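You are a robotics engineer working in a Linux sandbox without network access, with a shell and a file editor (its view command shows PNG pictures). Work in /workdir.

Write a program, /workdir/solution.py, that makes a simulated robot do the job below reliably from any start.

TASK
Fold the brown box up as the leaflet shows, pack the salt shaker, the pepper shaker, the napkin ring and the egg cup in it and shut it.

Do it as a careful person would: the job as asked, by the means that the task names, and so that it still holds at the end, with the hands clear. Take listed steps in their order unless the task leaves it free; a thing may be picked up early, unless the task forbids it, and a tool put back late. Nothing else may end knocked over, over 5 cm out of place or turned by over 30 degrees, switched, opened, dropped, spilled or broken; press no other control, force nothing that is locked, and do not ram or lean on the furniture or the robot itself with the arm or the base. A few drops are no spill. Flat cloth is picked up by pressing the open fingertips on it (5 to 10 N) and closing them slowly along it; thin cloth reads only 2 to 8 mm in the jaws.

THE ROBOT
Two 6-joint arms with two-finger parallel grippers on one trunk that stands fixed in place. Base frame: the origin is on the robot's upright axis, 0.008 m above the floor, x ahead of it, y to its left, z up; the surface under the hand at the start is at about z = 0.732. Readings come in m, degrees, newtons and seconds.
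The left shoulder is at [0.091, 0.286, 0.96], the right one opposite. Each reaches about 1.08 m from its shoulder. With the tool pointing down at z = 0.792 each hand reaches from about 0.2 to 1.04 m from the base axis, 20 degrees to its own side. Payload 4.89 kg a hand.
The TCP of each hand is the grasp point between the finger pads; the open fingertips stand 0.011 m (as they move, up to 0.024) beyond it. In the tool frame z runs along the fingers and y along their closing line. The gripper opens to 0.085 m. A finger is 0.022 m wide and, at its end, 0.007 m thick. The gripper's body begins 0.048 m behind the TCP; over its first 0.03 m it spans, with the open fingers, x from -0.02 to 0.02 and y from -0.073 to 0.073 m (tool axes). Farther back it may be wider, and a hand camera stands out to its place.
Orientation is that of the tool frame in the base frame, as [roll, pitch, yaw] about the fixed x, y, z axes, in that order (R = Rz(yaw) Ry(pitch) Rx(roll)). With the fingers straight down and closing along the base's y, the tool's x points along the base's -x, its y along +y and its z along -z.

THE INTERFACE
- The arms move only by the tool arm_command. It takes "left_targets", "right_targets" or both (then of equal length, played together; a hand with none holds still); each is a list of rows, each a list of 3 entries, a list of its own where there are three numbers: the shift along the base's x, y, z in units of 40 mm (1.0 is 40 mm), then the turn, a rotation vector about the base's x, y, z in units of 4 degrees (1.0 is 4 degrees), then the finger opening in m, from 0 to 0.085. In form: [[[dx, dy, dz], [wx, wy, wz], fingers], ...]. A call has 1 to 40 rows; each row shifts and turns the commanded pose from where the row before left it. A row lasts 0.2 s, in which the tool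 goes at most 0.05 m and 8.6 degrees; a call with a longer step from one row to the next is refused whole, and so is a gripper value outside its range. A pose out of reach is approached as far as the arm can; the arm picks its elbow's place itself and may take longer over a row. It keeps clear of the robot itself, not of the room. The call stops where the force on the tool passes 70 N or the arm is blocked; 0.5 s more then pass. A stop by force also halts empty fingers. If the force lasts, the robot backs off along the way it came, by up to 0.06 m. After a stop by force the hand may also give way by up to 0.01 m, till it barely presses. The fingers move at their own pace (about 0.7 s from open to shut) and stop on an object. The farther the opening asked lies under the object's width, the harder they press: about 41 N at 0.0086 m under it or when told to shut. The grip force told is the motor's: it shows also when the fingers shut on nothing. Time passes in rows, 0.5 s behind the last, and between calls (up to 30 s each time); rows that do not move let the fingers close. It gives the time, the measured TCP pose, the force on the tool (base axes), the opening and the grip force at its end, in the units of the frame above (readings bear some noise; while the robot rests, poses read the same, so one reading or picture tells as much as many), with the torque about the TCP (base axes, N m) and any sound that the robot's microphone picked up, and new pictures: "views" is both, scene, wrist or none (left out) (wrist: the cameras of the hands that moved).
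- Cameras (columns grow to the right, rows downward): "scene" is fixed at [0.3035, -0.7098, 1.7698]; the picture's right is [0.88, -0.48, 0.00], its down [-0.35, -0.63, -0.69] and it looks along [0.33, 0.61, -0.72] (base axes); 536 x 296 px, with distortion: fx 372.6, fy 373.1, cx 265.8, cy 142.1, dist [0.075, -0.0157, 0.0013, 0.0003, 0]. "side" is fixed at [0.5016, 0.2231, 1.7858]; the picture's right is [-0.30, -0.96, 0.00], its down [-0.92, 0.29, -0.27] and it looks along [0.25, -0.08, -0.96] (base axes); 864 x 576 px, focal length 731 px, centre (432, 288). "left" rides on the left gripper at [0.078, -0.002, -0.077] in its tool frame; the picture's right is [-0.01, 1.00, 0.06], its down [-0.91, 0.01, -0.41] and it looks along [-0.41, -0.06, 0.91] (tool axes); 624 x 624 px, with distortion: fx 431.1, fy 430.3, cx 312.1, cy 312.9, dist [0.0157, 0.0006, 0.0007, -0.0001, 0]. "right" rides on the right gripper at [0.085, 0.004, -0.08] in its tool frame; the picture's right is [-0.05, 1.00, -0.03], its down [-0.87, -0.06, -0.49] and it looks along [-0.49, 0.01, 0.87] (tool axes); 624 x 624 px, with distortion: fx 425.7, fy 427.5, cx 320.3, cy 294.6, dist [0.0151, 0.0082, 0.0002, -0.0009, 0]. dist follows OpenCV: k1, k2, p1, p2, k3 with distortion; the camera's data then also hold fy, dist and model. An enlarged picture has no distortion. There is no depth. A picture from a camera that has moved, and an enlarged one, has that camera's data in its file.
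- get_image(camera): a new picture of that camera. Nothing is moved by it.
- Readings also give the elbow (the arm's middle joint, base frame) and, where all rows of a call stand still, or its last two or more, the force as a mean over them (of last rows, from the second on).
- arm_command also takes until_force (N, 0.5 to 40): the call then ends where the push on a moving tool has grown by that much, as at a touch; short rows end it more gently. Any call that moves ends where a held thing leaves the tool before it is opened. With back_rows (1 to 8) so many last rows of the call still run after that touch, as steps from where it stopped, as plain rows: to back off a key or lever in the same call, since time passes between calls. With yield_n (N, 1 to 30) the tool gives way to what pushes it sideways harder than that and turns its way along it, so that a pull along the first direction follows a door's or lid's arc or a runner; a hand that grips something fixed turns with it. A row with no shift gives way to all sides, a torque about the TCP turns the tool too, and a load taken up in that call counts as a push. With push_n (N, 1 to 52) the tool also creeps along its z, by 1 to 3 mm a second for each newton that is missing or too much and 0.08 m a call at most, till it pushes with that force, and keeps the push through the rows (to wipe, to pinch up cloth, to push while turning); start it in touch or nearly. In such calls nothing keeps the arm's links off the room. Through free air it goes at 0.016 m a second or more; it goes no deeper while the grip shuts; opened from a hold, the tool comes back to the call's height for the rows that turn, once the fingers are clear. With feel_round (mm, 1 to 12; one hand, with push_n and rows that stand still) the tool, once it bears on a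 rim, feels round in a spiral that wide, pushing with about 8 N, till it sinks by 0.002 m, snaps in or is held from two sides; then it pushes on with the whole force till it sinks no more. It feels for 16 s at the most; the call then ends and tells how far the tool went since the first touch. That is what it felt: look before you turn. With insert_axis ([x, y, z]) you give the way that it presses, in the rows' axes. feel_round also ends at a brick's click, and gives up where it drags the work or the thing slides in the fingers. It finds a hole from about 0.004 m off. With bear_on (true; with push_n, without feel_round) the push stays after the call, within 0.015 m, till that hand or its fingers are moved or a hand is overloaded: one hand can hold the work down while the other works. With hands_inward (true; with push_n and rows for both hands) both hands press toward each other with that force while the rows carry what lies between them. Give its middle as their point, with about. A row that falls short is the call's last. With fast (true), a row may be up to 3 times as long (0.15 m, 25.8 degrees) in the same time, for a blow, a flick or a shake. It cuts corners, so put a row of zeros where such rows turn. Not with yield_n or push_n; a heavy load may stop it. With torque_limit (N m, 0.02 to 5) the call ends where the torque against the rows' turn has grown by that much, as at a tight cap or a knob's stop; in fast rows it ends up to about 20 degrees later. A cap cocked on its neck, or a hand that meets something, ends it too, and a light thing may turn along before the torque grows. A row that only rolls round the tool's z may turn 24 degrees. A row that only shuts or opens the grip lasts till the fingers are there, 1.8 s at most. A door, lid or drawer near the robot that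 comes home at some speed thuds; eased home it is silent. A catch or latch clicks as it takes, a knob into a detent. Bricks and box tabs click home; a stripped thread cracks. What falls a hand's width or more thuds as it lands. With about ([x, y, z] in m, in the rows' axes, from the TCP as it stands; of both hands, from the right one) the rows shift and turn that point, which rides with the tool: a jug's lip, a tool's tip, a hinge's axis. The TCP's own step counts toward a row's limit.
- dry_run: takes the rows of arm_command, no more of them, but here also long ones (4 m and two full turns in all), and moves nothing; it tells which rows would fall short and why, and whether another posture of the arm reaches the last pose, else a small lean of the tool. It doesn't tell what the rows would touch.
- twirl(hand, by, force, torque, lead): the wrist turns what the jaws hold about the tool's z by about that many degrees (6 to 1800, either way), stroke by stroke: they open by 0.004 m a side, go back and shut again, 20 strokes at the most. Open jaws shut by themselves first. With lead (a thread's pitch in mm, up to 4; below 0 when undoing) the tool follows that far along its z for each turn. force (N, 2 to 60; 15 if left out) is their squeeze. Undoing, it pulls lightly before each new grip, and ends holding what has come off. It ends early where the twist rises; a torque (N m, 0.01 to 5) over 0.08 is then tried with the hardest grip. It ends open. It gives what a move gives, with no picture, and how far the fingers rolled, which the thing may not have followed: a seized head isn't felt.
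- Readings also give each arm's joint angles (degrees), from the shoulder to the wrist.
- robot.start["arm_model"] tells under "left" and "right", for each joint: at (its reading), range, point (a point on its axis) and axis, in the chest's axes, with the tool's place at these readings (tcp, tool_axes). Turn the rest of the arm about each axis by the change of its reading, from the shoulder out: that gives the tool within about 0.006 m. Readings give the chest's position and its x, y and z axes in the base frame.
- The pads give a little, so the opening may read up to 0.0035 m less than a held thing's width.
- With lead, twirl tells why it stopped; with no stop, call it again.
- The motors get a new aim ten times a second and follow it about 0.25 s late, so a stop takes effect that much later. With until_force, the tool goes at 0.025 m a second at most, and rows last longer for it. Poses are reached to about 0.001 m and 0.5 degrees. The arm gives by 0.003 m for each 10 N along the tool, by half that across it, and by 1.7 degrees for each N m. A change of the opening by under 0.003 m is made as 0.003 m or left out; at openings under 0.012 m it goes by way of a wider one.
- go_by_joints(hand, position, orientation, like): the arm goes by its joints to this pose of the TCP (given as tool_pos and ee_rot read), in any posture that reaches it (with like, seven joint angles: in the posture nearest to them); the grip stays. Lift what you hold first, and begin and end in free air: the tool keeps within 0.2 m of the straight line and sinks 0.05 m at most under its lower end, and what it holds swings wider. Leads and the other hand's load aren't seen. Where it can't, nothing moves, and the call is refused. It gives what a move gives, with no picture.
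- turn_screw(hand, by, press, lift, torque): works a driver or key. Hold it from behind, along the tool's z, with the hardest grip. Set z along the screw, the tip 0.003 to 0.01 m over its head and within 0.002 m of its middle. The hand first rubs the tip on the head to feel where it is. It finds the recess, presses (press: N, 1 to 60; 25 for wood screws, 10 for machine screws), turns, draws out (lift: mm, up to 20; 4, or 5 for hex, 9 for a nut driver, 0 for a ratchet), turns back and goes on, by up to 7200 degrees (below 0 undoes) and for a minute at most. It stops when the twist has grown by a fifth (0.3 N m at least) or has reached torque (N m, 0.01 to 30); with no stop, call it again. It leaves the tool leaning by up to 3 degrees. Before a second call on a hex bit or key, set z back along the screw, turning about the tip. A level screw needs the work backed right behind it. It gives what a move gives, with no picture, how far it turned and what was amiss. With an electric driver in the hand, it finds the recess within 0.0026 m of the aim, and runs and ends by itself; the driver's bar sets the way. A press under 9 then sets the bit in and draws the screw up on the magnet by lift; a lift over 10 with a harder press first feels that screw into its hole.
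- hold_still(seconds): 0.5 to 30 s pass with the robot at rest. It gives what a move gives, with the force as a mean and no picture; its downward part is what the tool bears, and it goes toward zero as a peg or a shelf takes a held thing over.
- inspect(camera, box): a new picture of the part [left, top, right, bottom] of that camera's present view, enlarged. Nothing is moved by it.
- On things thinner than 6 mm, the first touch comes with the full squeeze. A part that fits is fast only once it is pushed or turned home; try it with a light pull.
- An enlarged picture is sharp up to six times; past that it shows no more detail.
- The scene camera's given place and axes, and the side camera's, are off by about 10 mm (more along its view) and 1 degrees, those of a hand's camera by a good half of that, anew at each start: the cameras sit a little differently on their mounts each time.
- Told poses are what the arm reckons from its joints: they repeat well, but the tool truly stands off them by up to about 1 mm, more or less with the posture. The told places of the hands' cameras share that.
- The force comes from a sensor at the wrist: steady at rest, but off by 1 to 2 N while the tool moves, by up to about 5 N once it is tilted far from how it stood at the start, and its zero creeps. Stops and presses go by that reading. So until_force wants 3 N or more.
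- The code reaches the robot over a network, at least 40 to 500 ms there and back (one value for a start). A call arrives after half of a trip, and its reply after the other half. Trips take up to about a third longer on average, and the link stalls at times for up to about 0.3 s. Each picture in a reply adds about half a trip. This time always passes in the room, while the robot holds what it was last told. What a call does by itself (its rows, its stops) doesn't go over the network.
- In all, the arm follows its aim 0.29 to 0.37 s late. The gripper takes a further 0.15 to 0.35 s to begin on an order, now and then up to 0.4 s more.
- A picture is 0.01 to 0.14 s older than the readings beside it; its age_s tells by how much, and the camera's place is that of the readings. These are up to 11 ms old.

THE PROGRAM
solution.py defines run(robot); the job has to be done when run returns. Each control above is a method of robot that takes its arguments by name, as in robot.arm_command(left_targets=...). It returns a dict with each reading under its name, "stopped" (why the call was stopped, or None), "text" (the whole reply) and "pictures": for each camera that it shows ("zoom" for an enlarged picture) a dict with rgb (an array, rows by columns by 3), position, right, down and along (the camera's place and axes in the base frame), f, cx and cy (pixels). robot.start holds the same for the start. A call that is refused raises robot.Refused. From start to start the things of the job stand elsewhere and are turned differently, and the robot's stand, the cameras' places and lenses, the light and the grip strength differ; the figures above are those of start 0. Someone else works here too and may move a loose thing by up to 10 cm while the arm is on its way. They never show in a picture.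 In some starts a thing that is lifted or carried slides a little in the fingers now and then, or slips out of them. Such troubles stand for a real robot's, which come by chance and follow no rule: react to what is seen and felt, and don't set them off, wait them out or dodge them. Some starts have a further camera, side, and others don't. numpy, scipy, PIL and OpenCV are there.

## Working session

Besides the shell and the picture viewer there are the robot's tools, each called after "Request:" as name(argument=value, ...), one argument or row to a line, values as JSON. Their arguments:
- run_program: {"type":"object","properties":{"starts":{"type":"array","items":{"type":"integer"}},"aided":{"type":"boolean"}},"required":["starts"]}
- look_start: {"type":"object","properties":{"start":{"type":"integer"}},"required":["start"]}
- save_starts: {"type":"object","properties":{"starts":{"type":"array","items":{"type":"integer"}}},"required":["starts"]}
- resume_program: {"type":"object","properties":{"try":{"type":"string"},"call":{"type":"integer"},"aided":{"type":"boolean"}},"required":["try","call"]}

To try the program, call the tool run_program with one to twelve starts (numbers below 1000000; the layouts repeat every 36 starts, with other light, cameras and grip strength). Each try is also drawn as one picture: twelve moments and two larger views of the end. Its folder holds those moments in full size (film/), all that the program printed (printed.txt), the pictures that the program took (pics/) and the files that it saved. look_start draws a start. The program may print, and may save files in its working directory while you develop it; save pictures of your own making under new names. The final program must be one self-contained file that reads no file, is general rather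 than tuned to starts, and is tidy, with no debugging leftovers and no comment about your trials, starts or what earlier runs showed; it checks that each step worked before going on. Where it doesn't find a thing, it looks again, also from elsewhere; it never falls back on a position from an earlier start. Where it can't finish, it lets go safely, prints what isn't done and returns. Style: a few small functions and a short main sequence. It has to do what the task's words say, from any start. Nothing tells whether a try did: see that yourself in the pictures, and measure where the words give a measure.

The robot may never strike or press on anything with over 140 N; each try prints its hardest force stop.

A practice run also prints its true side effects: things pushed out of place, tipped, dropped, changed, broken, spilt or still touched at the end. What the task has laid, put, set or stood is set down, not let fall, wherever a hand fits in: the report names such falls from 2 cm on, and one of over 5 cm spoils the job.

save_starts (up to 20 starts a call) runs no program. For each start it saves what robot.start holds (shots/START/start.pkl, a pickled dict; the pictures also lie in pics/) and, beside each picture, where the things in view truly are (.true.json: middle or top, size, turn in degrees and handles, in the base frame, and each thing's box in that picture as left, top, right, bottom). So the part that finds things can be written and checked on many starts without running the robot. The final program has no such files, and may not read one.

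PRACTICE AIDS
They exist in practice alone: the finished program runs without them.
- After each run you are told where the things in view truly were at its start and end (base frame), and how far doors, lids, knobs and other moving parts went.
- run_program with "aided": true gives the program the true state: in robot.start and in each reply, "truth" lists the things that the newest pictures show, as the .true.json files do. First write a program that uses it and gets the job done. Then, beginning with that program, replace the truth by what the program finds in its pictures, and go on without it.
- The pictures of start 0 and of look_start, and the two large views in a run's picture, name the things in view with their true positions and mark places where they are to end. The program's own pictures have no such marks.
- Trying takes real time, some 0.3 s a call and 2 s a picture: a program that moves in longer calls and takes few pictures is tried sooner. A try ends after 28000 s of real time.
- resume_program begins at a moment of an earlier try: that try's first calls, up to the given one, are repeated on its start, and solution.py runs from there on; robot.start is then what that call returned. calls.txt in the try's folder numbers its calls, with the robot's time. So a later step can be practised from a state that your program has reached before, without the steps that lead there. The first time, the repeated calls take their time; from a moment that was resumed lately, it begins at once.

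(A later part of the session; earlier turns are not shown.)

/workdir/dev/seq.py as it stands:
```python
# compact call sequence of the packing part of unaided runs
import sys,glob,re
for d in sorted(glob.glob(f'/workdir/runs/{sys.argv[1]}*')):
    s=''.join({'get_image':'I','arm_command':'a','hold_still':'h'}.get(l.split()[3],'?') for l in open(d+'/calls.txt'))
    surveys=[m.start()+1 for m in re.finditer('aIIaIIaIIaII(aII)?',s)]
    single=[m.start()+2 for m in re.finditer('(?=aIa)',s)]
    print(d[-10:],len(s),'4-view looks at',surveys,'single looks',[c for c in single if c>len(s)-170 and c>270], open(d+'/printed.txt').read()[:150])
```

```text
truly, at the start (base frame, m): brown box middle [0.624, 0.052, 0.743], turned 169.0 degrees; salt shaker middle [0.595, 0.341, 0.761], turned -135.0 degrees; brown box inside top [0.624, 0.05, 0.745], turned 169.0 degrees; pepper shaker middle [0.714, 0.292, 0.761], turned 70.0 degrees; napkin ring middle [0.799, 0.351, 0.755], turned -37.0 degrees; egg cup middle [0.884, 0.268, 0.761], turned 129.0 degrees; brown box back wall middle [0.603, -0.059, 0.743], turned to -0.0 degrees (shut 90.0, open 0.0); brown box right back ear middle [0.488, -0.037, 0.743], turned to 0.0 degrees (shut 90.0, open 0.0); brown box right side middle [0.508, 0.074, 0.743], turned to 0.0 degrees (shut 90.0, open 0.0); brown box lid middle [0.584, -0.166, 0.743], turned to 0.0 degrees (shut 90.0, open 0.0); brown box right lid wing middle [0.477, -0.149, 0.743], turned to 0.0 degrees (shut 90.0, open 0.0); brown box left back ear middle [0.72, -0.08, 0.743], turned to 0.0 degrees (shut 90.0, open 0.0); brown box left side middle [0.74, 0.03, 0.743], turned to 0.0 degrees (shut 90.0, open 0.0); brown box front wall middle [0.645, 0.163, 0.743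], turned to -0.0 degrees (shut 90.0, open 0.0); brown box right front ear middle [0.529, 0.184, 0.743], turned to -0.0 degrees (shut 90.0, open 0.0); brown box left lid wing middle [0.689, -0.189, 0.743], turned to 0.0 degrees (shut 90.0, open 0.0)
truly, at the end (base frame, m): brown box middle [0.569, 0.008, 0.743], turned 87.0 degrees; salt shaker middle [0.589, -0.025, 0.764], turned -95.0 degrees; brown box inside top [0.568, 0.008, 0.745], turned 87.0 degrees; pepper shaker middle [0.593, 0.042, 0.764], turned 110.0 degrees; napkin ring middle [0.527, -0.026, 0.758], turned 19.0 degrees; egg cup middle [0.531, 0.046, 0.764], turned 124.0 degrees; brown box left lid wing middle [0.561, -0.077, 0.775], turned to 96.0 degrees (shut 90.0, open 0.0); brown box right lid wing middle [0.57, 0.093, 0.775], turned to 96.0 degrees (shut 90.0, open 0.0); brown box left side middle [0.564, -0.084, 0.77], turned to 89.4 degrees (shut 90.0, open 0.0); brown box right side middle [0.574, 0.099, 0.77], turned to 90.0 degrees (shut 90.0, open 0.0); brown box lid middle [0.562, 0.008, 0.796], turned to 92.8 degrees (shut 90.0, open 0.0); brown box right back ear middle [0.489, 0.074, 0.77], turned to 89.5 degrees (shut 90.0, open 0.0); brown box left back ear middle [0.483, -0.05, 0.77], turned to 89.7 degrees (shut 90.0, open 0.0); brown box left front ear middle [0.649, -0.059, 0.77], turned to 89.6 degrees (shut 90.0, open 0.0); brown box wall top middle [0.653, 0.003, 0.797], turned to 78.8 degrees (shut 90.0, open 0.0); brown box back wall middle [0.482, 0.012, 0.77], turned to 87.7 degrees (shut 90.0, open 0.0)
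truly, parts that move: brown box back wall turns from 90 (shut) to 0 (open) degrees: -0 at the start, -1.3 to 90.5 on the way, 87.7 at the end; brown box right back ear turns from 90 (shut) to 0 (open) degrees: 0 at the start, -36.9 to 146.9 on the way, 89.5 at the end; brown box right side turns from 90 (shut) to 0 (open) degrees: 0 at the start, 0 to 148.9 on the way, 90 at the end; brown box lid turns from 90 (shut) to 0 (open) degrees: 0 at the start, -1.9 to 92.8 on the way, 92.8 at the end; brown box right lid wing turns from 90 (shut) to 0 (open) degrees: 0 at the start, 0 to 161.4 on the way, 96 at the end; brown box left back ear turns from 90 (shut) to 0 (open) degrees: 0 at the start, -27.9 to 147.5 on the way, 89.7 at the end; brown box left side turns from 90 (shut) to 0 (open) degrees: 0 at the start, 0 to 146.9 on the way, 89.4 at the end; brown box front wall turns from 90 (shut) to 0 (open) degrees: -0 at the start, -0 to 90.6 on the way, 89.6 at the end

start 30055: the program ran to its end; ended at 848 s after 399 calls; force stops 0; side effects: none; picture: runs/048_start30055/film.png
truly, at the start (base frame, m): brown box middle [0.708, 0.079, 0.748], turned 160.0 degrees; salt shaker middle [0.967, 0.287, 0.766], turned 8.0 degrees; brown box inside top [0.707, 0.078, 0.749], turned 160.0 degrees; pepper shaker middle [0.764, 0.305, 0.766], turned 172.0 degrees; napkin ring middle [0.794, 0.424, 0.761], turned 111.0 degrees; egg cup middle [0.847, 0.263, 0.766], turned -39.0 degrees; brown box lid middle [0.632, -0.129, 0.748], turned to 0.0 degrees (shut 90.0, open 0.0); brown box right lid wing middle [0.53, -0.095, 0.748], turned to 0.0 degrees (shut 90.0, open 0.0); brown box lid flap middle [0.597, -0.226, 0.748], turned to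 0.0 degrees (shut 90.0, open 0.0); brown box back wall middle [0.669, -0.027, 0.748], turned to -0.0 degrees (shut 90.0, open 0.0); brown box right back ear middle [0.558, 0.014, 0.748], turned to 0.0 degrees (shut 90.0, open 0.0); brown box left lid wing middle [0.732, -0.169, 0.748], turned to 0.0 degrees (shut 90.0, open 0.0); brown box left back ear middle [0.78, -0.067, 0.748], turned to 0.0 degrees (shut 90.0, open 0.0); brown box right side middle [0.597, 0.12, 0.748], turned to 0.0 degrees (shut 90.0, open 0.0); brown box right front ear middle [0.635, 0.225, 0.748], turned to -0.0 degrees (shut 90.0, open 0.0); brown box left side middle [0.819, 0.039, 0.748], turned to 0.0 degrees (shut 90.0, open 0.0)
truly, at the end (base frame, m): brown box middle [0.567, -0.005, 0.748], turned 88.0 degrees; salt shaker middle [0.59, 0.029, 0.769], turned 3.0 degrees; brown box inside top [0.566, -0.005, 0.749], turned 88.0 degrees; pepper shaker middle [0.587, -0.04, 0.769], turned -148.0 degrees; napkin ring middle [0.527, -0.037, 0.764], turned -149.0 degrees; egg cup middle [0.528, 0.032, 0.769], turned -37.0 degrees; brown box left lid wing middle [0.56, -0.09, 0.779], turned to 95.3 degrees (shut 90.0, open 0.0); brown box right lid wing middle [0.567, 0.08, 0.779], turned to 95.3 degrees (shut 90.0, open 0.0); brown box left side middle [0.563, -0.097, 0.774], turned to 89.4 degrees (shut 90.0, open 0.0); brown box right side middle [0.571, 0.086, 0.774], turned to 89.8 degrees (shut 90.0, open 0.0); brown box lid middle [0.56, -0.005, 0.8], turned to 93.1 degrees (shut 90.0, open 0.0); brown box right back ear middle [0.487, 0.061, 0.774], turned to 89.5 degrees (shut 90.0, open 0.0); brown box left back ear middle [0.481, -0.064, 0.775], turned to 89.6 degrees (shut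 90.0, open 0.0); brown box wall top middle [0.651, -0.009, 0.801], turned to 78.6 degrees (shut 90.0, open 0.0); brown box left front ear middle [0.648, -0.071, 0.775], turned to 89.6 degrees (shut 90.0, open 0.0); brown box back wall middle [0.48, -0.001, 0.774], turned to 87.7 degrees (shut 90.0, open 0.0)
truly, parts that move: brown box lid turns from 90 (shut) to 0 (open) degrees: 0 at the start, -1.7 to 93.1 on the way, 93.1 at the end; brown box right lid wing turns from 90 (shut) to 0 (open) degrees: 0 at the start, 0 to 160.1 on the way, 95.3 at the end; brown box lid flap turns from 90 (shut) to 0 (open) degrees: 0 at the start, 0 to 101 on the way, 86.7 at the end; brown box back wall turns from 90 (shut) to 0 (open) degrees: -0 at the start, -1.4 to 90.5 on the way, 87.7 at the end; brown box right back ear turns from 90 (shut) to 0 (open) degrees: 0 at the start, -30.9 to 146.4 on the way, 89.5 at the end; brown box left lid wing turns from 90 (shut) to 0 (open) degrees: 0 at the start, 0 to 160.4 on the way, 95.3 at the end; brown box left back ear turns from 90 (shut) to 0 (open) degrees: 0 at the start, -35.3 to 144.9 on the way, 89.6 at the end; brown box right side turns from 90 (shut) to 0 (open) degrees: 0 at the start, 0 to 147.5 on the way, 89.8 at the end

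start 30058: the program ran to its end; ended at 785 s after 387 calls; force stops 0; side effects: none; picture: runs/048_start30058/film.png
truly, at the start (base frame, m): brown box middle [0.69, 0.221, 0.734], turned 113.0 degrees; salt shaker middle [0.801, 0.513, 0.752], turned -68.0 degrees; brown box inside top [0.688, 0.22, 0.735], turned 113.0 degrees; pepper shaker middle [0.727, 0.441, 0.752], turned 166.0 degrees; napkin ring middle [0.609, 0.491, 0.746], turned 155.0 degrees; egg cup middle [0.776, 0.598, 0.751], turned -155.0 degrees; brown box lid middle [0.486, 0.133, 0.734], turned to 0.0 degrees (shut 90.0, open 0.0); brown box lid flap middle [0.392, 0.092, 0.734], turned to 0.0 degrees (shut 90.0, open 0.0); brown box left lid wing middle [0.526, 0.033, 0.734], turned to 0.0 degrees (shut 90.0, open 0.0); brown box right lid wing middle [0.441, 0.231, 0.734], turned to 0.0 degrees (shut 90.0, open 0.0); brown box back wall middle [0.586, 0.176, 0.734], turned to -0.0 degrees (shut 90.0, open 0.0); brown box left back ear middle [0.633, 0.068, 0.734], turned to 0.0 degrees (shut 90.0, open 0.0); brown box right side middle [0.643, 0.329, 0.734], turned to 0.0 degrees (shut 90.0, open 0.0); brown box right back ear middle [0.539, 0.285, 0.734], turned to 0.0 degrees (shut 90.0, open 0.0); brown box right front ear middle [0.746, 0.374, 0.734], turned to -0.0 degrees (shut 90.0, open 0.0); brown box left side middle [0.736, 0.112, 0.734], turned to 0.0 degrees (shut 90.0, open 0.0)
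truly, at the end (base frame, m): brown box middle [0.581, 0.007, 0.734], turned 87.0 degrees; salt shaker middle [0.599, -0.027, 0.755], turned -28.0 degrees; brown box inside top [0.579, 0.008, 0.735], turned 87.0 degrees; pepper shaker middle [0.605, 0.041, 0.755], turned -154.0 degrees; napkin ring middle [0.54, 0.046, 0.749], turned -175.0 degrees; egg cup middle [0.541, -0.024, 0.754], turned -96.0 degrees; brown box left lid wing middle [0.572, -0.077, 0.764], turned to 96.6 degrees (shut 90.0, open 0.0); brown box right lid wing middle [0.581, 0.092, 0.764], turned to 96.4 degrees (shut 90.0, open 0.0); brown box left side middle [0.576, -0.084, 0.76], turned to 89.5 degrees (shut 90.0, open 0.0); brown box right side middle [0.585, 0.099, 0.76], turned to 90.3 degrees (shut 90.0, open 0.0); brown box right back ear middle [0.501, 0.074, 0.76], turned to 89.5 degrees (shut 90.0, open 0.0); brown box lid middle [0.574, 0.008, 0.785], turned to 93.5 degrees (shut 90.0, open 0.0); brown box left back ear middle [0.494, -0.05, 0.76], turned to 89.7 degrees (shut 90.0, open 0.0); brown box left front ear middle [0.66, -0.059, 0.76], turned to 89.6 degrees (shut 90.0, open 0.0); brown box wall top middle [0.664, 0.003, 0.787], turned to 78.7 degrees (shut 90.0, open 0.0); brown box back wall middle [0.493, 0.012, 0.76], turned to 87.7 degrees (shut 90.0, open 0.0)
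truly, parts that move: brown box lid turns from 90 (shut) to 0 (open) degrees: 0 at the start, -1.7 to 93.5 on the way, 93.5 at the end; brown box lid flap turns from 90 (shut) to 0 (open) degrees: 0 at the start, 0 to 100.6 on the way, 86.3 at the end; brown box left lid wing turns from 90 (shut) to 0 (open) degrees: 0 at the start, 0 to 162.3 on the way, 96.6 at the end; brown box right lid wing turns from 90 (shut) to 0 (open) degrees: 0 at the start, 0 to 161.7 on the way, 96.4 at the end; brown box back wall turns from 90 (shut) to 0 (open) degrees: -0 at the start, -0.7 to 90.5 on the way, 87.7 at the end; brown box left back ear turns from 90 (shut) to 0 (open) degrees: 0 at the start, -39.8 to 145.3 on the way, 89.7 at the end; brown box right side turns from 90 (shut) to 0 (open) degrees: 0 at the start, 0 to 149.5 on the way, 90.3 at the end; brown box right back ear turns from 90 (shut) to 0 (open) degrees: 0 at the start, -39.3 to 146.1 on the way, 89.5 at the end
```

```bash
cd /workdir && python dev/seq.py 048; python -c "
print([n%36 for n in range(20016,20050,3)],[n%36 for n in range(30025,30059,3)],[n%36 for n in range(40034,40068,3)])"; grep -n "def sheet" -A6 dev/off.py
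cd dev && cat > t21.py <<'E'
import sys,glob,cv2,numpy as np
def pics(f):
    C=[int(l.split()[0]) for l in open(f'../runs/{f}/calls.txt') if 'get_image' in l]
    P=sorted(p for p in glob.glob(f'../runs/{f}/pics/*.png') if '/000_' not in p); return dict(zip(C,P))
ims=[]
for a in sys.argv[1:]:
    f,lo,hi=a.split(':')
    for c,p in pics(f).items():
        if int(lo)<=c<=int(hi) and 'left' in p:
            i=cv2.imread(p); cv2.putText(i,f'{f[-5:]} {c}',(10,50),0,1.6,(0,0,255),4); ims.append(cv2.resize(i,(250,250),interpolation=cv2.INTER_AREA))
while len(ims)%6: ims.append(ims[0]*0)
cv2.imwrite('a.png',np.vstack([np.hstack(ims[i:i+6]) for i in range(0,len(ims),6)]))
E
python t21.py 047_start20037:340:366 048_start30025:290:392
```

```text
start30025 419 4-view looks at [3, 56] single looks [305, 307, 324, 326, 343, 345, 355, 365, 367, 384, 386] 
start30028 379 4-view looks at [3, 36] single looks [287, 289, 306, 308, 325, 327, 344, 346] 
start30031 400 4-view looks at [3, 57] single looks [307, 309, 326, 328, 345, 347, 364, 366] 
start30034 376 4-view looks at [3, 36] single looks [284, 286, 303, 305, 322, 324, 341, 343] 
start30037 398 4-view looks at [3, 56] single looks [306, 308, 325, 327, 344, 346, 363, 365] 
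start30040 412 4-view looks at [3, 46, 359] single looks [296, 298, 315, 317, 334, 336, 353, 355, 377, 379] 
start30043 385 4-view looks at [3, 46] single looks [293, 295, 312, 314, 331, 333, 350, 352] 
start30046 387 4-view looks at [3, 46] single looks [295, 297, 314, 316, 333, 335, 352, 354] 
start30049 400 4-view looks at [3, 57] single looks [308, 310, 327, 329, 346, 348, 365, 367] 
start30052 397 4-view looks at [3, 56] single looks [305, 307, 324, 326, 343, 345, 362, 364] 
start30055 399 4-view looks at [3, 57] single looks [307, 309, 326, 328, 345, 347, 364, 366] 
start30058 387 4-view looks at [3, 46] single looks [295, 297, 314, 316, 333, 335, 352, 354] 
[0, 3, 6, 9, 12, 15, 18, 21, 24, 27, 30, 33] [1, 4, 7, 10, 13, 16, 19, 22, 25, 28, 31, 34] [2, 5, 8, 11, 14, 17, 20, 23, 26, 29, 32, 35]
22:def sheet(ims,n,size):
23-    ims=[cv2.resize(i,size,interpolation=cv2.INTER_AREA) for i in ims]; ims+=[ims[0]*0]*(-len(ims)%n)
24-    cv2.imwrite('/workdir/dev/a.png',np.vstack([np.hstack(ims[i:i+n]) for i in range(0,len(ims),n)]))
```

View /workdir/dev/a.png

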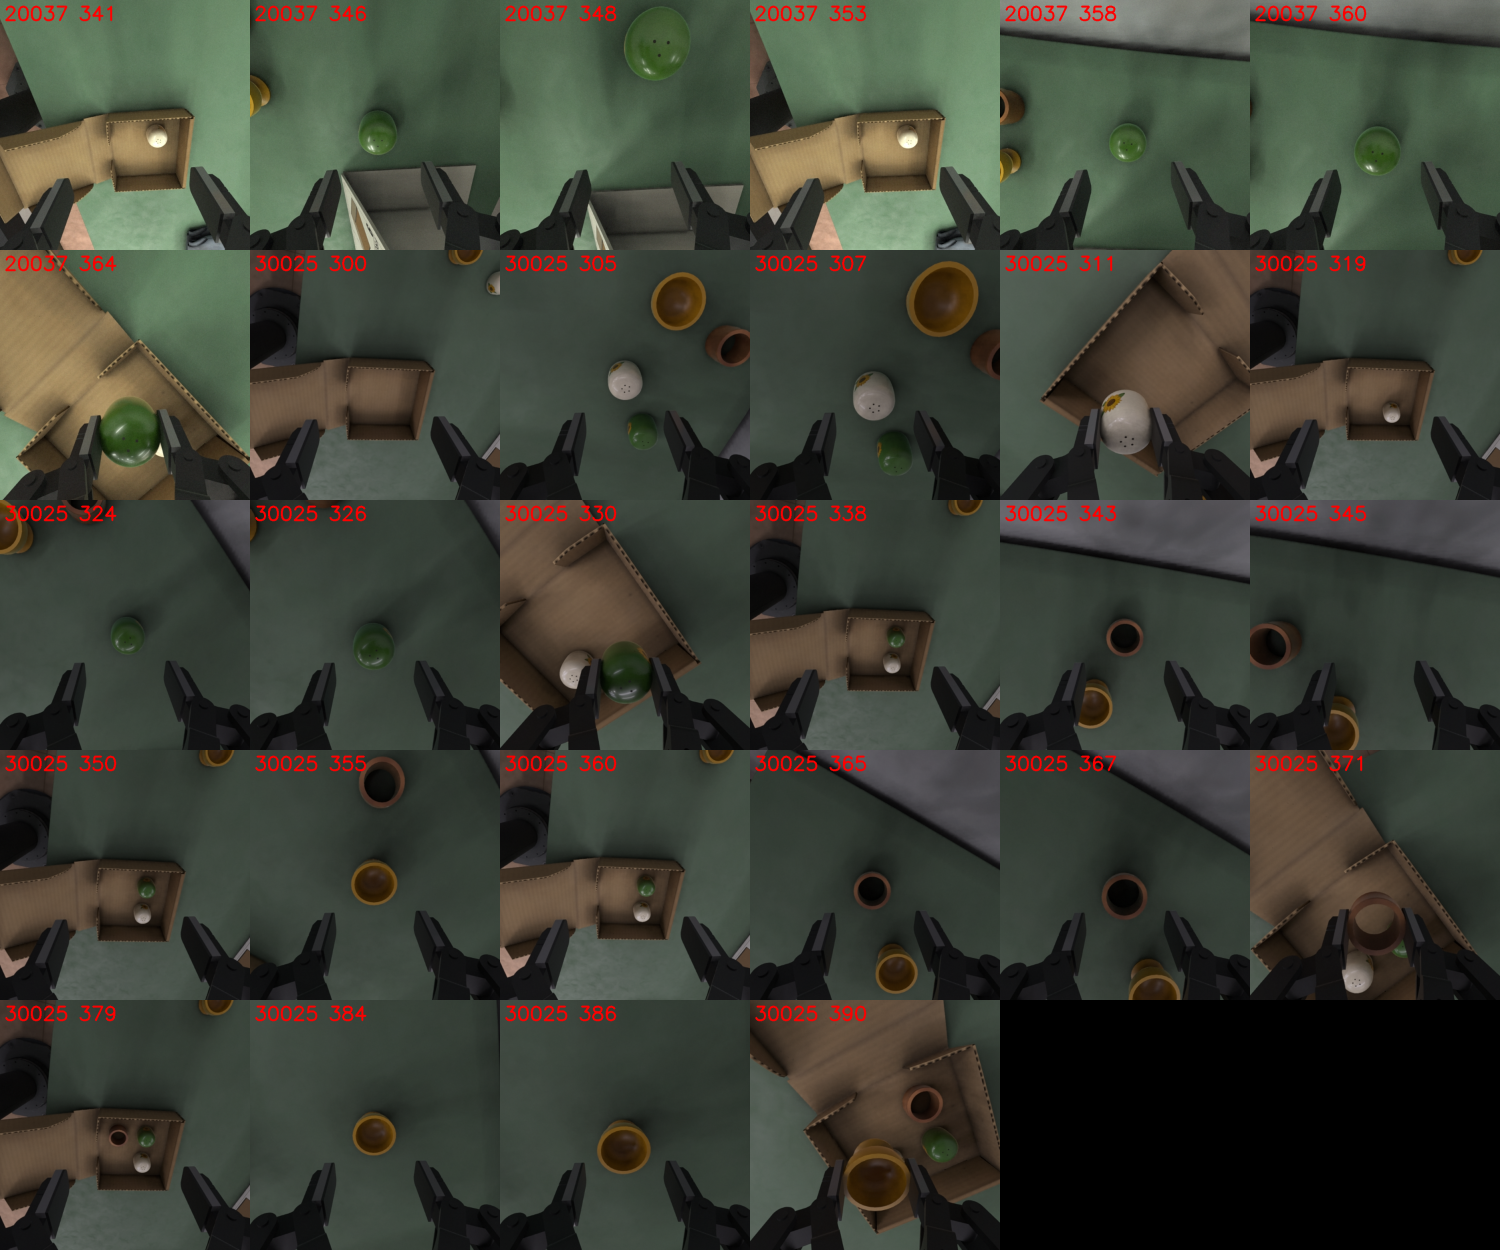

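Request:
run_program(
  starts=[40034,40037,40040,40043,40046,40049,40052,40055,40058,40061,40064,40067],
)

```text
start 40034: the program ran to its end; ended at 791 s after 388 calls; force stops 0; side effects: none; picture: runs/049_start40034/film.png
truly, at the start (base frame, m): brown box middle [0.631, 0.138, 0.749], turned 143.0 degrees; salt shaker middle [0.893, 0.407, 0.766], turned 119.0 degrees; brown box inside top [0.63, 0.137, 0.751], turned 143.0 degrees; pepper shaker middle [0.784, 0.363, 0.766], turned 79.0 degrees; napkin ring middle [0.535, 0.353, 0.763], turned 81.0 degrees; egg cup middle [0.749, 0.489, 0.767], turned -112.0 degrees; brown box lid middle [0.499, -0.039, 0.749], turned to 0.0 degrees (shut 90.0, open 0.0); brown box back wall middle [0.563, 0.048, 0.749], turned to -0.0 degrees (shut 90.0, open 0.0); brown box left lid wing middle [0.583, -0.106, 0.749], turned to 0.0 degrees (shut 90.0, open 0.0); brown box left back ear middle [0.658, -0.022, 0.749], turned to 0.0 degrees (shut 90.0, open 0.0); brown box right lid wing middle [0.41, 0.023, 0.749], turned to 0.0 degrees (shut 90.0, open 0.0); brown box lid flap middle [0.437, -0.122, 0.749], turned to 0.0 degrees (shut 90.0, open 0.0); brown box right back ear middle [0.469, 0.119, 0.749], turned to 0.0 degrees (shut 90.0, open 0.0); brown box left side middle [0.726, 0.068, 0.749], turned to 0.0 degrees (shut 90.0, open 0.0); brown box right front ear middle [0.604, 0.299, 0.749], turned to -0.0 degrees (shut 90.0, open 0.0); brown box right side middle [0.536, 0.209, 0.749], turned to 0.0 degrees (shut 90.0, open 0.0)
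truly, at the end (base frame, m): brown box middle [0.57, 0.012, 0.749], turned 87.0 degrees; salt shaker middle [0.594, 0.045, 0.769], turned 129.0 degrees; brown box inside top [0.568, 0.013, 0.751], turned 87.0 degrees; pepper shaker middle [0.59, -0.023, 0.769], turned 112.0 degrees; napkin ring middle [0.527, -0.022, 0.766], turned 110.0 degrees; egg cup middle [0.532, 0.051, 0.77], turned -97.0 degrees; brown box left lid wing middle [0.561, -0.072, 0.779], turned to 95.9 degrees (shut 90.0, open 0.0); brown box left side middle [0.565, -0.079, 0.776], turned to 89.5 degrees (shut 90.0, open 0.0); brown box right lid wing middle [0.57, 0.097, 0.779], turned to 96.7 degrees (shut 90.0, open 0.0); brown box right side middle [0.575, 0.104, 0.776], turned to 89.9 degrees (shut 90.0, open 0.0); brown box right back ear middle [0.49, 0.079, 0.776], turned to 89.5 degrees (shut 90.0, open 0.0); brown box lid middle [0.563, 0.013, 0.8], turned to 93.9 degrees (shut 90.0, open 0.0); brown box left back ear middle [0.484, -0.045, 0.776], turned to 89.7 degrees (shut 90.0, open 0.0); brown box left front ear middle [0.65, -0.054, 0.776], turned to 89.6 degrees (shut 90.0, open 0.0); brown box wall top middle [0.653, 0.008, 0.803], turned to 78.7 degrees (shut 90.0, open 0.0); brown box back wall middle [0.483, 0.017, 0.776], turned to 87.7 degrees (shut 90.0, open 0.0)
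truly, parts that move: brown box lid turns from 90 (shut) to 0 (open) degrees: 0 at the start, -1.7 to 93.9 on the way, 93.9 at the end; brown box back wall turns from 90 (shut) to 0 (open) degrees: -0 at the start, -0.5 to 90.5 on the way, 87.7 at the end; brown box left lid wing turns from 90 (shut) to 0 (open) degrees: 0 at the start, 0 to 161.6 on the way, 95.9 at the end; brown box left back ear turns from 90 (shut) to 0 (open) degrees: 0 at the start, -45 to 144.9 on the way, 89.7 at the end; brown box right lid wing turns from 90 (shut) to 0 (open) degrees: 0 at the start, 0 to 162.6 on the way, 96.7 at the end; brown box lid flap turns from 90 (shut) to 0 (open) degrees: 0 at the start, 0 to 102.2 on the way, 86 at the end; brown box right back ear turns from 90 (shut) to 0 (open) degrees: 0 at the start, -40.1 to 147.3 on the way, 89.5 at the end; brown box left side turns from 90 (shut) to 0 (open) degrees: 0 at the start, 0 to 150.9 on the way, 89.5 at the end

start 40037: the program ran to its end; ended at 896 s after 398 calls; force stops 0; side effects: none; picture: runs/049_start40037/film.png
truly, at the start (base frame, m): brown box middle [0.648, 0.269, 0.746], turned 170.0 degrees; salt shaker middle [0.802, 0.488, 0.763], turned -60.0 degrees; brown box inside top [0.648, 0.268, 0.747], turned 170.0 degrees; pepper shaker middle [0.702, 0.61, 0.763], turned 131.0 degrees; napkin ring middle [0.701, 0.508, 0.758], turned -49.0 degrees; egg cup middle [0.537, 0.498, 0.763], turned 115.0 degrees; brown box lid flap middle [0.595, -0.051, 0.746], turned to 0.0 degrees (shut 90.0, open 0.0); brown box lid middle [0.612, 0.051, 0.746], turned to 0.0 degrees (shut 90.0, open 0.0); brown box right lid wing middle [0.505, 0.065, 0.746], turned to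 0.0 degrees (shut 90.0, open 0.0); brown box left lid wing middle [0.717, 0.03, 0.746], turned to 0.0 degrees (shut 90.0, open 0.0); brown box back wall middle [0.63, 0.158, 0.746], turned to -0.0 degrees (shut 90.0, open 0.0); brown box right back ear middle [0.513, 0.178, 0.746], turned to 0.0 degrees (shut 90.0, open 0.0); brown box left back ear middle [0.746, 0.139, 0.746], turned to 0.0 degrees (shut 90.0, open 0.0); brown box right front ear middle [0.551, 0.4, 0.746], turned to -0.0 degrees (shut 90.0, open 0.0); brown box right side middle [0.532, 0.289, 0.746], turned to 0.0 degrees (shut 90.0, open 0.0); brown box inner wall middle [0.677, 0.439, 0.746], turned to -0.0 degrees (shut 90.0, open 0.0)
truly, at the end (base frame, m): brown box middle [0.571, 0.005, 0.746], turned 87.0 degrees; salt shaker middle [0.592, -0.03, 0.766], turned -20.0 degrees; brown box inside top [0.569, 0.005, 0.747], turned 87.0 degrees; pepper shaker middle [0.533, 0.043, 0.766], turned 145.0 degrees; napkin ring middle [0.594, 0.04, 0.761], turned -9.0 degrees; egg cup middle [0.53, -0.027, 0.766], turned 114.0 degrees; brown box left lid wing middle [0.562, -0.08, 0.777], turned to 94.7 degrees (shut 90.0, open 0.0); brown box right lid wing middle [0.571, 0.09, 0.777], turned to 95.6 degrees (shut 90.0, open 0.0); brown box left side middle [0.566, -0.086, 0.773], turned to 89.4 degrees (shut 90.0, open 0.0); brown box right side middle [0.575, 0.097, 0.773], turned to 90.2 degrees (shut 90.0, open 0.0); brown box right back ear middle [0.49, 0.072, 0.772], turned to 89.5 degrees (shut 90.0, open 0.0); brown box lid middle [0.564, 0.006, 0.798], turned to 93.0 degrees (shut 90.0, open 0.0); brown box left back ear middle [0.484, -0.053, 0.773], turned to 89.7 degrees (shut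 90.0, open 0.0); brown box left front ear middle [0.651, -0.061, 0.773], turned to 89.6 degrees (shut 90.0, open 0.0); brown box wall top middle [0.654, 0.001, 0.8], turned to 78.8 degrees (shut 90.0, open 0.0); brown box back wall middle [0.483, 0.01, 0.773], turned to 87.7 degrees (shut 90.0, open 0.0)
truly, parts that move: brown box lid flap turns from 90 (shut) to 0 (open) degrees: 0 at the start, 0 to 101.3 on the way, 86.8 at the end; brown box lid turns from 90 (shut) to 0 (open) degrees: 0 at the start, -1.7 to 93 on the way, 93 at the end; brown box right lid wing turns from 90 (shut) to 0 (open) degrees: 0 at the start, 0 to 160.7 on the way, 95.6 at the end; brown box left lid wing turns from 90 (shut) to 0 (open) degrees: 0 at the start, 0 to 159.5 on the way, 94.7 at the end; brown box back wall turns from 90 (shut) to 0 (open) degrees: -0 at the start, -0.8 to 90.5 on the way, 87.7 at the end; brown box right back ear turns from 90 (shut) to 0 (open) degrees: 0 at the start, -36.7 to 146.7 on the way, 89.5 at the end; brown box left back ear turns from 90 (shut) to 0 (open) degrees: 0 at the start, -35.8 to 145 on the way, 89.7 at the end; brown box right front ear turns from 90 (shut) to 0 (open) degrees: -0 at the start, -36.8 to 143.8 on the way, 89.6 at the end

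start 40040: the program ran to its end; ended at 799 s after 388 calls; force stops 0; side effects: none; picture: runs/049_start40040/film.png
truly, at the start (base frame, m): brown box middle [0.562, 0.126, 0.743], turned 151.0 degrees; salt shaker middle [0.778, 0.335, 0.762], turned 127.0 degrees; brown box inside top [0.561, 0.124, 0.744], turned 151.0 degrees; pepper shaker middle [0.919, 0.282, 0.762], turned -101.0 degrees; napkin ring middle [0.883, 0.217, 0.755], turned 162.0 degrees; egg cup middle [0.833, 0.306, 0.76], turned 5.0 degrees; brown box left back ear middle [0.61, -0.03, 0.743], turned to 0.0 degrees (shut 90.0, open 0.0); brown box left lid wing middle [0.547, -0.123, 0.743], turned to 0.0 degrees (shut 90.0, open 0.0); brown box back wall middle [0.507, 0.027, 0.743], turned to -0.0 degrees (shut 90.0, open 0.0); brown box lid middle [0.455, -0.068, 0.743], turned to 0.0 degrees (shut 90.0, open 0.0); brown box right front ear middle [0.513, 0.281, 0.743], turned to -0.0 degrees (shut 90.0, open 0.0); brown box left side middle [0.665, 0.068, 0.743], turned to 0.0 degrees (shut 90.0, open 0.0); brown box lid flap middle [0.404, -0.158, 0.743], turned to 0.0 degrees (shut 90.0, open 0.0); brown box right side middle [0.459, 0.183, 0.743], turned to 0.0 degrees (shut 90.0, open 0.0); brown box right lid wing middle [0.359, -0.018, 0.743], turned to 0.0 degrees (shut 90.0, open 0.0); brown box right back ear middle [0.404, 0.085, 0.743], turned to 0.0 degrees (shut 90.0, open 0.0)
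truly, at the end (base frame, m): brown box middle [0.567, 0.002, 0.743], turned 87.0 degrees; salt shaker middle [0.588, -0.032, 0.765], turned 58.0 degrees; brown box inside top [0.565, 0.002, 0.744], turned 87.0 degrees; pepper shaker middle [0.591, 0.037, 0.765], turned -157.0 degrees; napkin ring middle [0.526, -0.029, 0.758], turned -168.0 degrees; egg cup middle [0.532, 0.037, 0.763], turned 5.0 degrees; brown box left lid wing middle [0.559, -0.083, 0.774], turned to 95.3 degrees (shut 90.0, open 0.0); brown box right lid wing middle [0.568, 0.087, 0.775], turned to 96.8 degrees (shut 90.0, open 0.0); brown box left side middle [0.562, -0.09, 0.769], turned to 89.4 degrees (shut 90.0, open 0.0); brown box right side middle [0.572, 0.093, 0.769], turned to 89.7 degrees (shut 90.0, open 0.0); brown box lid middle [0.56, 0.002, 0.795], turned to 92.8 degrees (shut 90.0, open 0.0); brown box right back ear middle [0.487, 0.069, 0.769], turned to 89.5 degrees (shut 90.0, open 0.0); brown box left back ear middle [0.48, -0.056, 0.77], turned to 89.6 degrees (shut 90.0, open 0.0); brown box left front ear middle [0.647, -0.065, 0.77], turned to 89.6 degrees (shut 90.0, open 0.0); brown box wall top middle [0.65, -0.003, 0.796], turned to 80.4 degrees (shut 90.0, open 0.0); brown box back wall middle [0.479, 0.007, 0.769], turned to 87.7 degrees (shut 90.0, open 0.0)
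truly, parts that move: brown box left back ear turns from 90 (shut) to 0 (open) degrees: 0 at the start, -36.4 to 146 on the way, 89.6 at the end; brown box left lid wing turns from 90 (shut) to 0 (open) degrees: 0 at the start, 0 to 160.7 on the way, 95.3 at the end; brown box back wall turns from 90 (shut) to 0 (open) degrees: -0 at the start, -1.3 to 90.5 on the way, 87.7 at the end; brown box lid turns from 90 (shut) to 0 (open) degrees: 0 at the start, -1.8 to 92.8 on the way, 92.8 at the end; brown box right front ear turns from 90 (shut) to 0 (open) degrees: -0 at the start, -31.8 to 143.3 on the way, 89.6 at the end; brown box left side turns from 90 (shut) to 0 (open) degrees: 0 at the start, 0 to 148.8 on the way, 89.4 at the end; brown box lid flap turns from 90 (shut) to 0 (open) degrees: 0 at the start, 0 to 100.8 on the way, 87 at the end; brown box right side turns from 90 (shut) to 0 (open) degrees: 0 at the start, 0 to 147.7 on the way, 89.7 at the end

start 40043: the program ran to its end; ended at 839 s after 387 calls; force stops 0; side effects: none; picture: runs/049_start40043/film.png
truly, at the start (base frame, m): brown box middle [0.562, 0.27, 0.734], turned 114.0 degrees; salt shaker middle [0.685, 0.624, 0.752], turned 135.0 degrees; brown box inside top [0.56, 0.269, 0.736], turned 114.0 degrees; pepper shaker middle [0.437, 0.553, 0.752], turned 100.0 degrees; napkin ring middle [0.62, 0.567, 0.747], turned 159.0 degrees; egg cup middle [0.765, 0.496, 0.753], turned 72.0 degrees; brown box left back ear middle [0.508, 0.116, 0.734], turned to 0.0 degrees (shut 90.0, open 0.0); brown box right front ear middle [0.616, 0.424, 0.734], turned to -0.0 degrees (shut 90.0, open 0.0); brown box right side middle [0.513, 0.377, 0.734], turned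 to 0.0 degrees (shut 90.0, open 0.0); brown box left side middle [0.61, 0.162, 0.734], turned to -0.0 degrees (shut 90.0, open 0.0); brown box left lid wing middle [0.401, 0.079, 0.734], turned to 0.0 degrees (shut 90.0, open 0.0); brown box right back ear middle [0.41, 0.331, 0.734], turned to 0.0 degrees (shut 90.0, open 0.0); brown box back wall middle [0.458, 0.223, 0.734], turned to -0.0 degrees (shut 90.0, open 0.0); brown box left front ear middle [0.713, 0.209, 0.734], turned to -0.0 degrees (shut 90.0, open 0.0); brown box lid middle [0.36, 0.179, 0.734], turned to 0.0 degrees (shut 90.0, open 0.0); brown box front wall middle [0.665, 0.316, 0.734], turned to -0.0 degrees (shut 90.0, open 0.0)
truly, at the end (base frame, m): brown box middle [0.572, 0.015, 0.734], turned 87.0 degrees; salt shaker middle [0.592, -0.023, 0.755], turned -171.0 degrees; brown box inside top [0.57, 0.015, 0.736], turned 87.0 degrees; pepper shaker middle [0.597, 0.046, 0.755], turned 140.0 degrees; napkin ring middle [0.532, 0.051, 0.75], turned -171.0 degrees; egg cup middle [0.531, -0.017, 0.756], turned 72.0 degrees; brown box left lid wing middle [0.563, -0.07, 0.767], turned to 95.2 degrees (shut 90.0, open 0.0); brown box right lid wing middle [0.573, 0.1, 0.767], turned to 95.9 degrees (shut 90.0, open 0.0); brown box left side middle [0.567, -0.077, 0.761], turned to 89.2 degrees (shut 90.0, open 0.0); brown box right side middle [0.577, 0.106, 0.761], turned to 90.1 degrees (shut 90.0, open 0.0); brown box right back ear middle [0.492, 0.081, 0.761], turned to 89.5 degrees (shut 90.0, open 0.0); brown box lid middle [0.565, 0.015, 0.788], turned to 91.9 degrees (shut 90.0, open 0.0); brown box left back ear middle [0.485, -0.043, 0.761], turned to 89.6 degrees (shut 90.0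, open 0.0); brown box back wall middle [0.484, 0.02, 0.761], turned to 87.6 degrees (shut 90.0, open 0.0); brown box left front ear middle [0.651, -0.052, 0.761], turned to 89.6 degrees (shut 90.0, open 0.0); brown box wall top middle [0.655, 0.01, 0.788], turned to 78.9 degrees (shut 90.0, open 0.0)
truly, parts that move: brown box left back ear turns from 90 (shut) to 0 (open) degrees: 0 at the start, -27.9 to 147 on the way, 89.6 at the end; brown box right front ear turns from 90 (shut) to 0 (open) degrees: -0 at the start, -44.2 to 144.5 on the way, 89.6 at the end; brown box right side turns from 90 (shut) to 0 (open) degrees: 0 at the start, 0 to 150.7 on the way, 90.1 at the end; brown box left side turns from 90 (shut) to 0 (open) degrees: -0 at the start, -0 to 146.7 on the way, 89.2 at the end; brown box left lid wing turns from 90 (shut) to 0 (open) degrees: 0 at the start, 0 to 160.3 on the way, 95.2 at the end; brown box right back ear turns from 90 (shut) to 0 (open) degrees: 0 at the start, -44.2 to 147.7 on the way, 89.5 at the end; brown box back wall turns from 90 (shut) to 0 (open) degrees: -0 at the start, -1 to 90.5 on the way, 87.6 at the end; brown box left front ear turns from 90 (shut) to 0 (open) degrees: -0 at the start, -27.9 to 143.9 on the way, 89.6 at the end

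start 40046: the program ran to its end; ended at 998 s after 397 calls; force stops 0; side effects: none; picture: runs/049_start40046/film.png
truly, at the start (base frame, m): brown box middle [0.774, 0.01, 0.734], turned 165.0 degrees; salt shaker middle [0.936, 0.343, 0.752], turned 175.0 degrees; brown box inside top [0.773, 0.008, 0.736], turned 165.0 degrees; pepper shaker middle [0.836, 0.246, 0.752], turned -54.0 degrees; napkin ring middle [0.705, 0.383, 0.747], turned -85.0 degrees; egg cup middle [0.598, 0.302, 0.751], turned -27.0 degrees; brown box right lid wing middle [0.613, -0.18, 0.734], turned to 0.0 degrees (shut 90.0, open 0.0); brown box right back ear middle [0.631, -0.069, 0.734], turned to 0.0 degrees (shut 90.0, open 0.0); brown box lid middle [0.717, -0.204, 0.734], turned to 0.0 degrees (shut 90.0, open 0.0); brown box back wall middle [0.745, -0.099, 0.734], turned to -0.0 degrees (shut 90.0, open 0.0); brown box right side middle [0.659, 0.04, 0.734], turned to 0.0 degrees (shut 90.0, open 0.0); brown box lid flap middle [0.691, -0.304, 0.734], turned to 0.0 degrees (shut 90.0, open 0.0); brown box left lid wing middle [0.821, -0.235, 0.734], turned to 0.0 degrees (shut 90.0, open 0.0)
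truly, at the end (base frame, m): brown box middle [0.565, -0.007, 0.734], turned 87.0 degrees; salt shaker middle [0.588, 0.026, 0.755], turned 145.0 degrees; brown box inside top [0.564, -0.007, 0.736], turned 87.0 degrees; pepper shaker middle [0.584, -0.041, 0.755], turned -14.0 degrees; napkin ring middle [0.527, 0.03, 0.75], turned -50.0 degrees; egg cup middle [0.523, -0.039, 0.754], turned -27.0 degrees; brown box left lid wing middle [0.557, -0.092, 0.767], turned to 95.7 degrees (shut 90.0, open 0.0); brown box right lid wing middle [0.566, 0.078, 0.767], turned to 95.9 degrees (shut 90.0, open 0.0); brown box left side middle [0.56, -0.099, 0.761], turned to 89.3 degrees (shut 90.0, open 0.0); brown box right side middle [0.57, 0.085, 0.761], turned to 89.6 degrees (shut 90.0, open 0.0); brown box lid middle [0.558, -0.007, 0.787], turned to 92.5 degrees (shut 90.0, open 0.0); brown box right back ear middle [0.485, 0.06, 0.761], turned to 89.5 degrees (shut 90.0, open 0.0); brown box left back ear middle [0.478, -0.065, 0.761], turned to 89.7 degrees (shut 90.0, open 0.0); brown box wall top middle [0.649, -0.012, 0.788], turned to 79.7 degrees (shut 90.0, open 0.0); brown box left front ear middle [0.645, -0.074, 0.761], turned to 89.6 degrees (shut 90.0, open 0.0); brown box back wall middle [0.478, -0.002, 0.761], turned to 87.6 degrees (shut 90.0, open 0.0)
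truly, parts that move: brown box right lid wing turns from 90 (shut) to 0 (open) degrees: 0 at the start, 0 to 161.1 on the way, 95.9 at the end; brown box right back ear turns from 90 (shut) to 0 (open) degrees: 0 at the start, -42 to 145.5 on the way, 89.5 at the end; brown box lid turns from 90 (shut) to 0 (open) degrees: 0 at the start, -1.3 to 92.5 on the way, 92.5 at the end; brown box back wall turns from 90 (shut) to 0 (open) degrees: -0 at the start, -0.7 to 90.5 on the way, 87.6 at the end; brown box right side turns from 90 (shut) to 0 (open) degrees: 0 at the start, 0 to 150.1 on the way, 89.6 at the end; brown box lid flap turns from 90 (shut) to 0 (open) degrees: 0 at the start, 0 to 100.8 on the way, 87.3 at the end; brown box left lid wing turns from 90 (shut) to 0 (open) degrees: 0 at the start, 0 to 161.2 on the way, 95.7 at the end; brown box right front ear turns from 90 (shut) to 0 (open) degrees: -0 at the start, -42 to 145.7 on the way, 89.6 at the end

start 40049: the program ran to its end; ended at 840 s after 400 calls; force stops 0; side effects: none; picture: runs/049_start40049/film.png
truly, at the start (base frame, m): brown box middle [0.782, 0.082, 0.737], turned 167.0 degrees; salt shaker middle [0.833, 0.382, 0.756], turned 46.0 degrees; brown box inside top [0.781, 0.081, 0.739], turned 167.0 degrees; pepper shaker middle [0.581, 0.359, 0.756], turned -33.0 degrees; napkin ring middle [0.654, 0.308, 0.749], turned 157.0 degrees; egg cup middle [0.825, 0.492, 0.756], turned 13.0 degrees; brown box right back ear middle [0.641, 0.0, 0.737], turned to 0.0 degrees (shut 90.0, open 0.0); brown box right lid wing middle [0.625, -0.111, 0.737], turned to 0.0 degrees (shut 90.0, open 0.0); brown box right side middle [0.667, 0.11, 0.737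], turned to 0.0 degrees (shut 90.0, open 0.0); brown box back wall middle [0.755, -0.028, 0.737], turned to -0.0 degrees (shut 90.0, open 0.0); brown box lid middle [0.73, -0.133, 0.737], turned to 0.0 degrees (shut 90.0, open 0.0); brown box right front ear middle [0.693, 0.219, 0.737], turned to -0.0 degrees (shut 90.0, open 0.0); brown box lid flap middle [0.706, -0.233, 0.737], turned to 0.0 degrees (shut 90.0, open 0.0); brown box front wall middle [0.808, 0.193, 0.737], turned to -0.0 degrees (shut 90.0, open 0.0); brown box left back ear middle [0.87, -0.054, 0.737], turned to 0.0 degrees (shut 90.0, open 0.0); brown box left lid wing middle [0.834, -0.161, 0.737], turned to 0.0 degrees (shut 90.0, open 0.0)
truly, at the end (base frame, m): brown box middle [0.569, 0.003, 0.737], turned 86.0 degrees; salt shaker middle [0.59, -0.032, 0.759], turned 85.0 degrees; brown box inside top [0.568, 0.003, 0.739], turned 86.0 degrees; pepper shaker middle [0.593, 0.035, 0.759], turned 5.0 degrees; napkin ring middle [0.526, -0.03, 0.752], turned -174.0 degrees; egg cup middle [0.533, 0.041, 0.759], turned 36.0 degrees; brown box left lid wing middle [0.56, -0.081, 0.769], turned to 95.8 degrees (shut 90.0, open 0.0); brown box right lid wing middle [0.571, 0.088, 0.769], turned to 95.9 degrees (shut 90.0, open 0.0); brown box left side middle [0.563, -0.088, 0.764], turned to 89.4 degrees (shut 90.0, open 0.0); brown box right side middle [0.575, 0.095, 0.764], turned to 90.4 degrees (shut 90.0, open 0.0); brown box lid middle [0.562, 0.004, 0.789], turned to 92.9 degrees (shut 90.0, open 0.0); brown box right back ear middle [0.49, 0.071, 0.764], turned to 89.5 degrees (shut 90.0, open 0.0); brown box left back ear middle [0.482, -0.054, 0.764], turned to 89.6 degrees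 (shut 90.0, open 0.0); brown box wall top middle [0.653, -0.002, 0.791], turned to 78.5 degrees (shut 90.0, open 0.0); brown box left front ear middle [0.648, -0.064, 0.764], turned to 89.6 degrees (shut 90.0, open 0.0); brown box back wall middle [0.482, 0.009, 0.764], turned to 87.7 degrees (shut 90.0, open 0.0)
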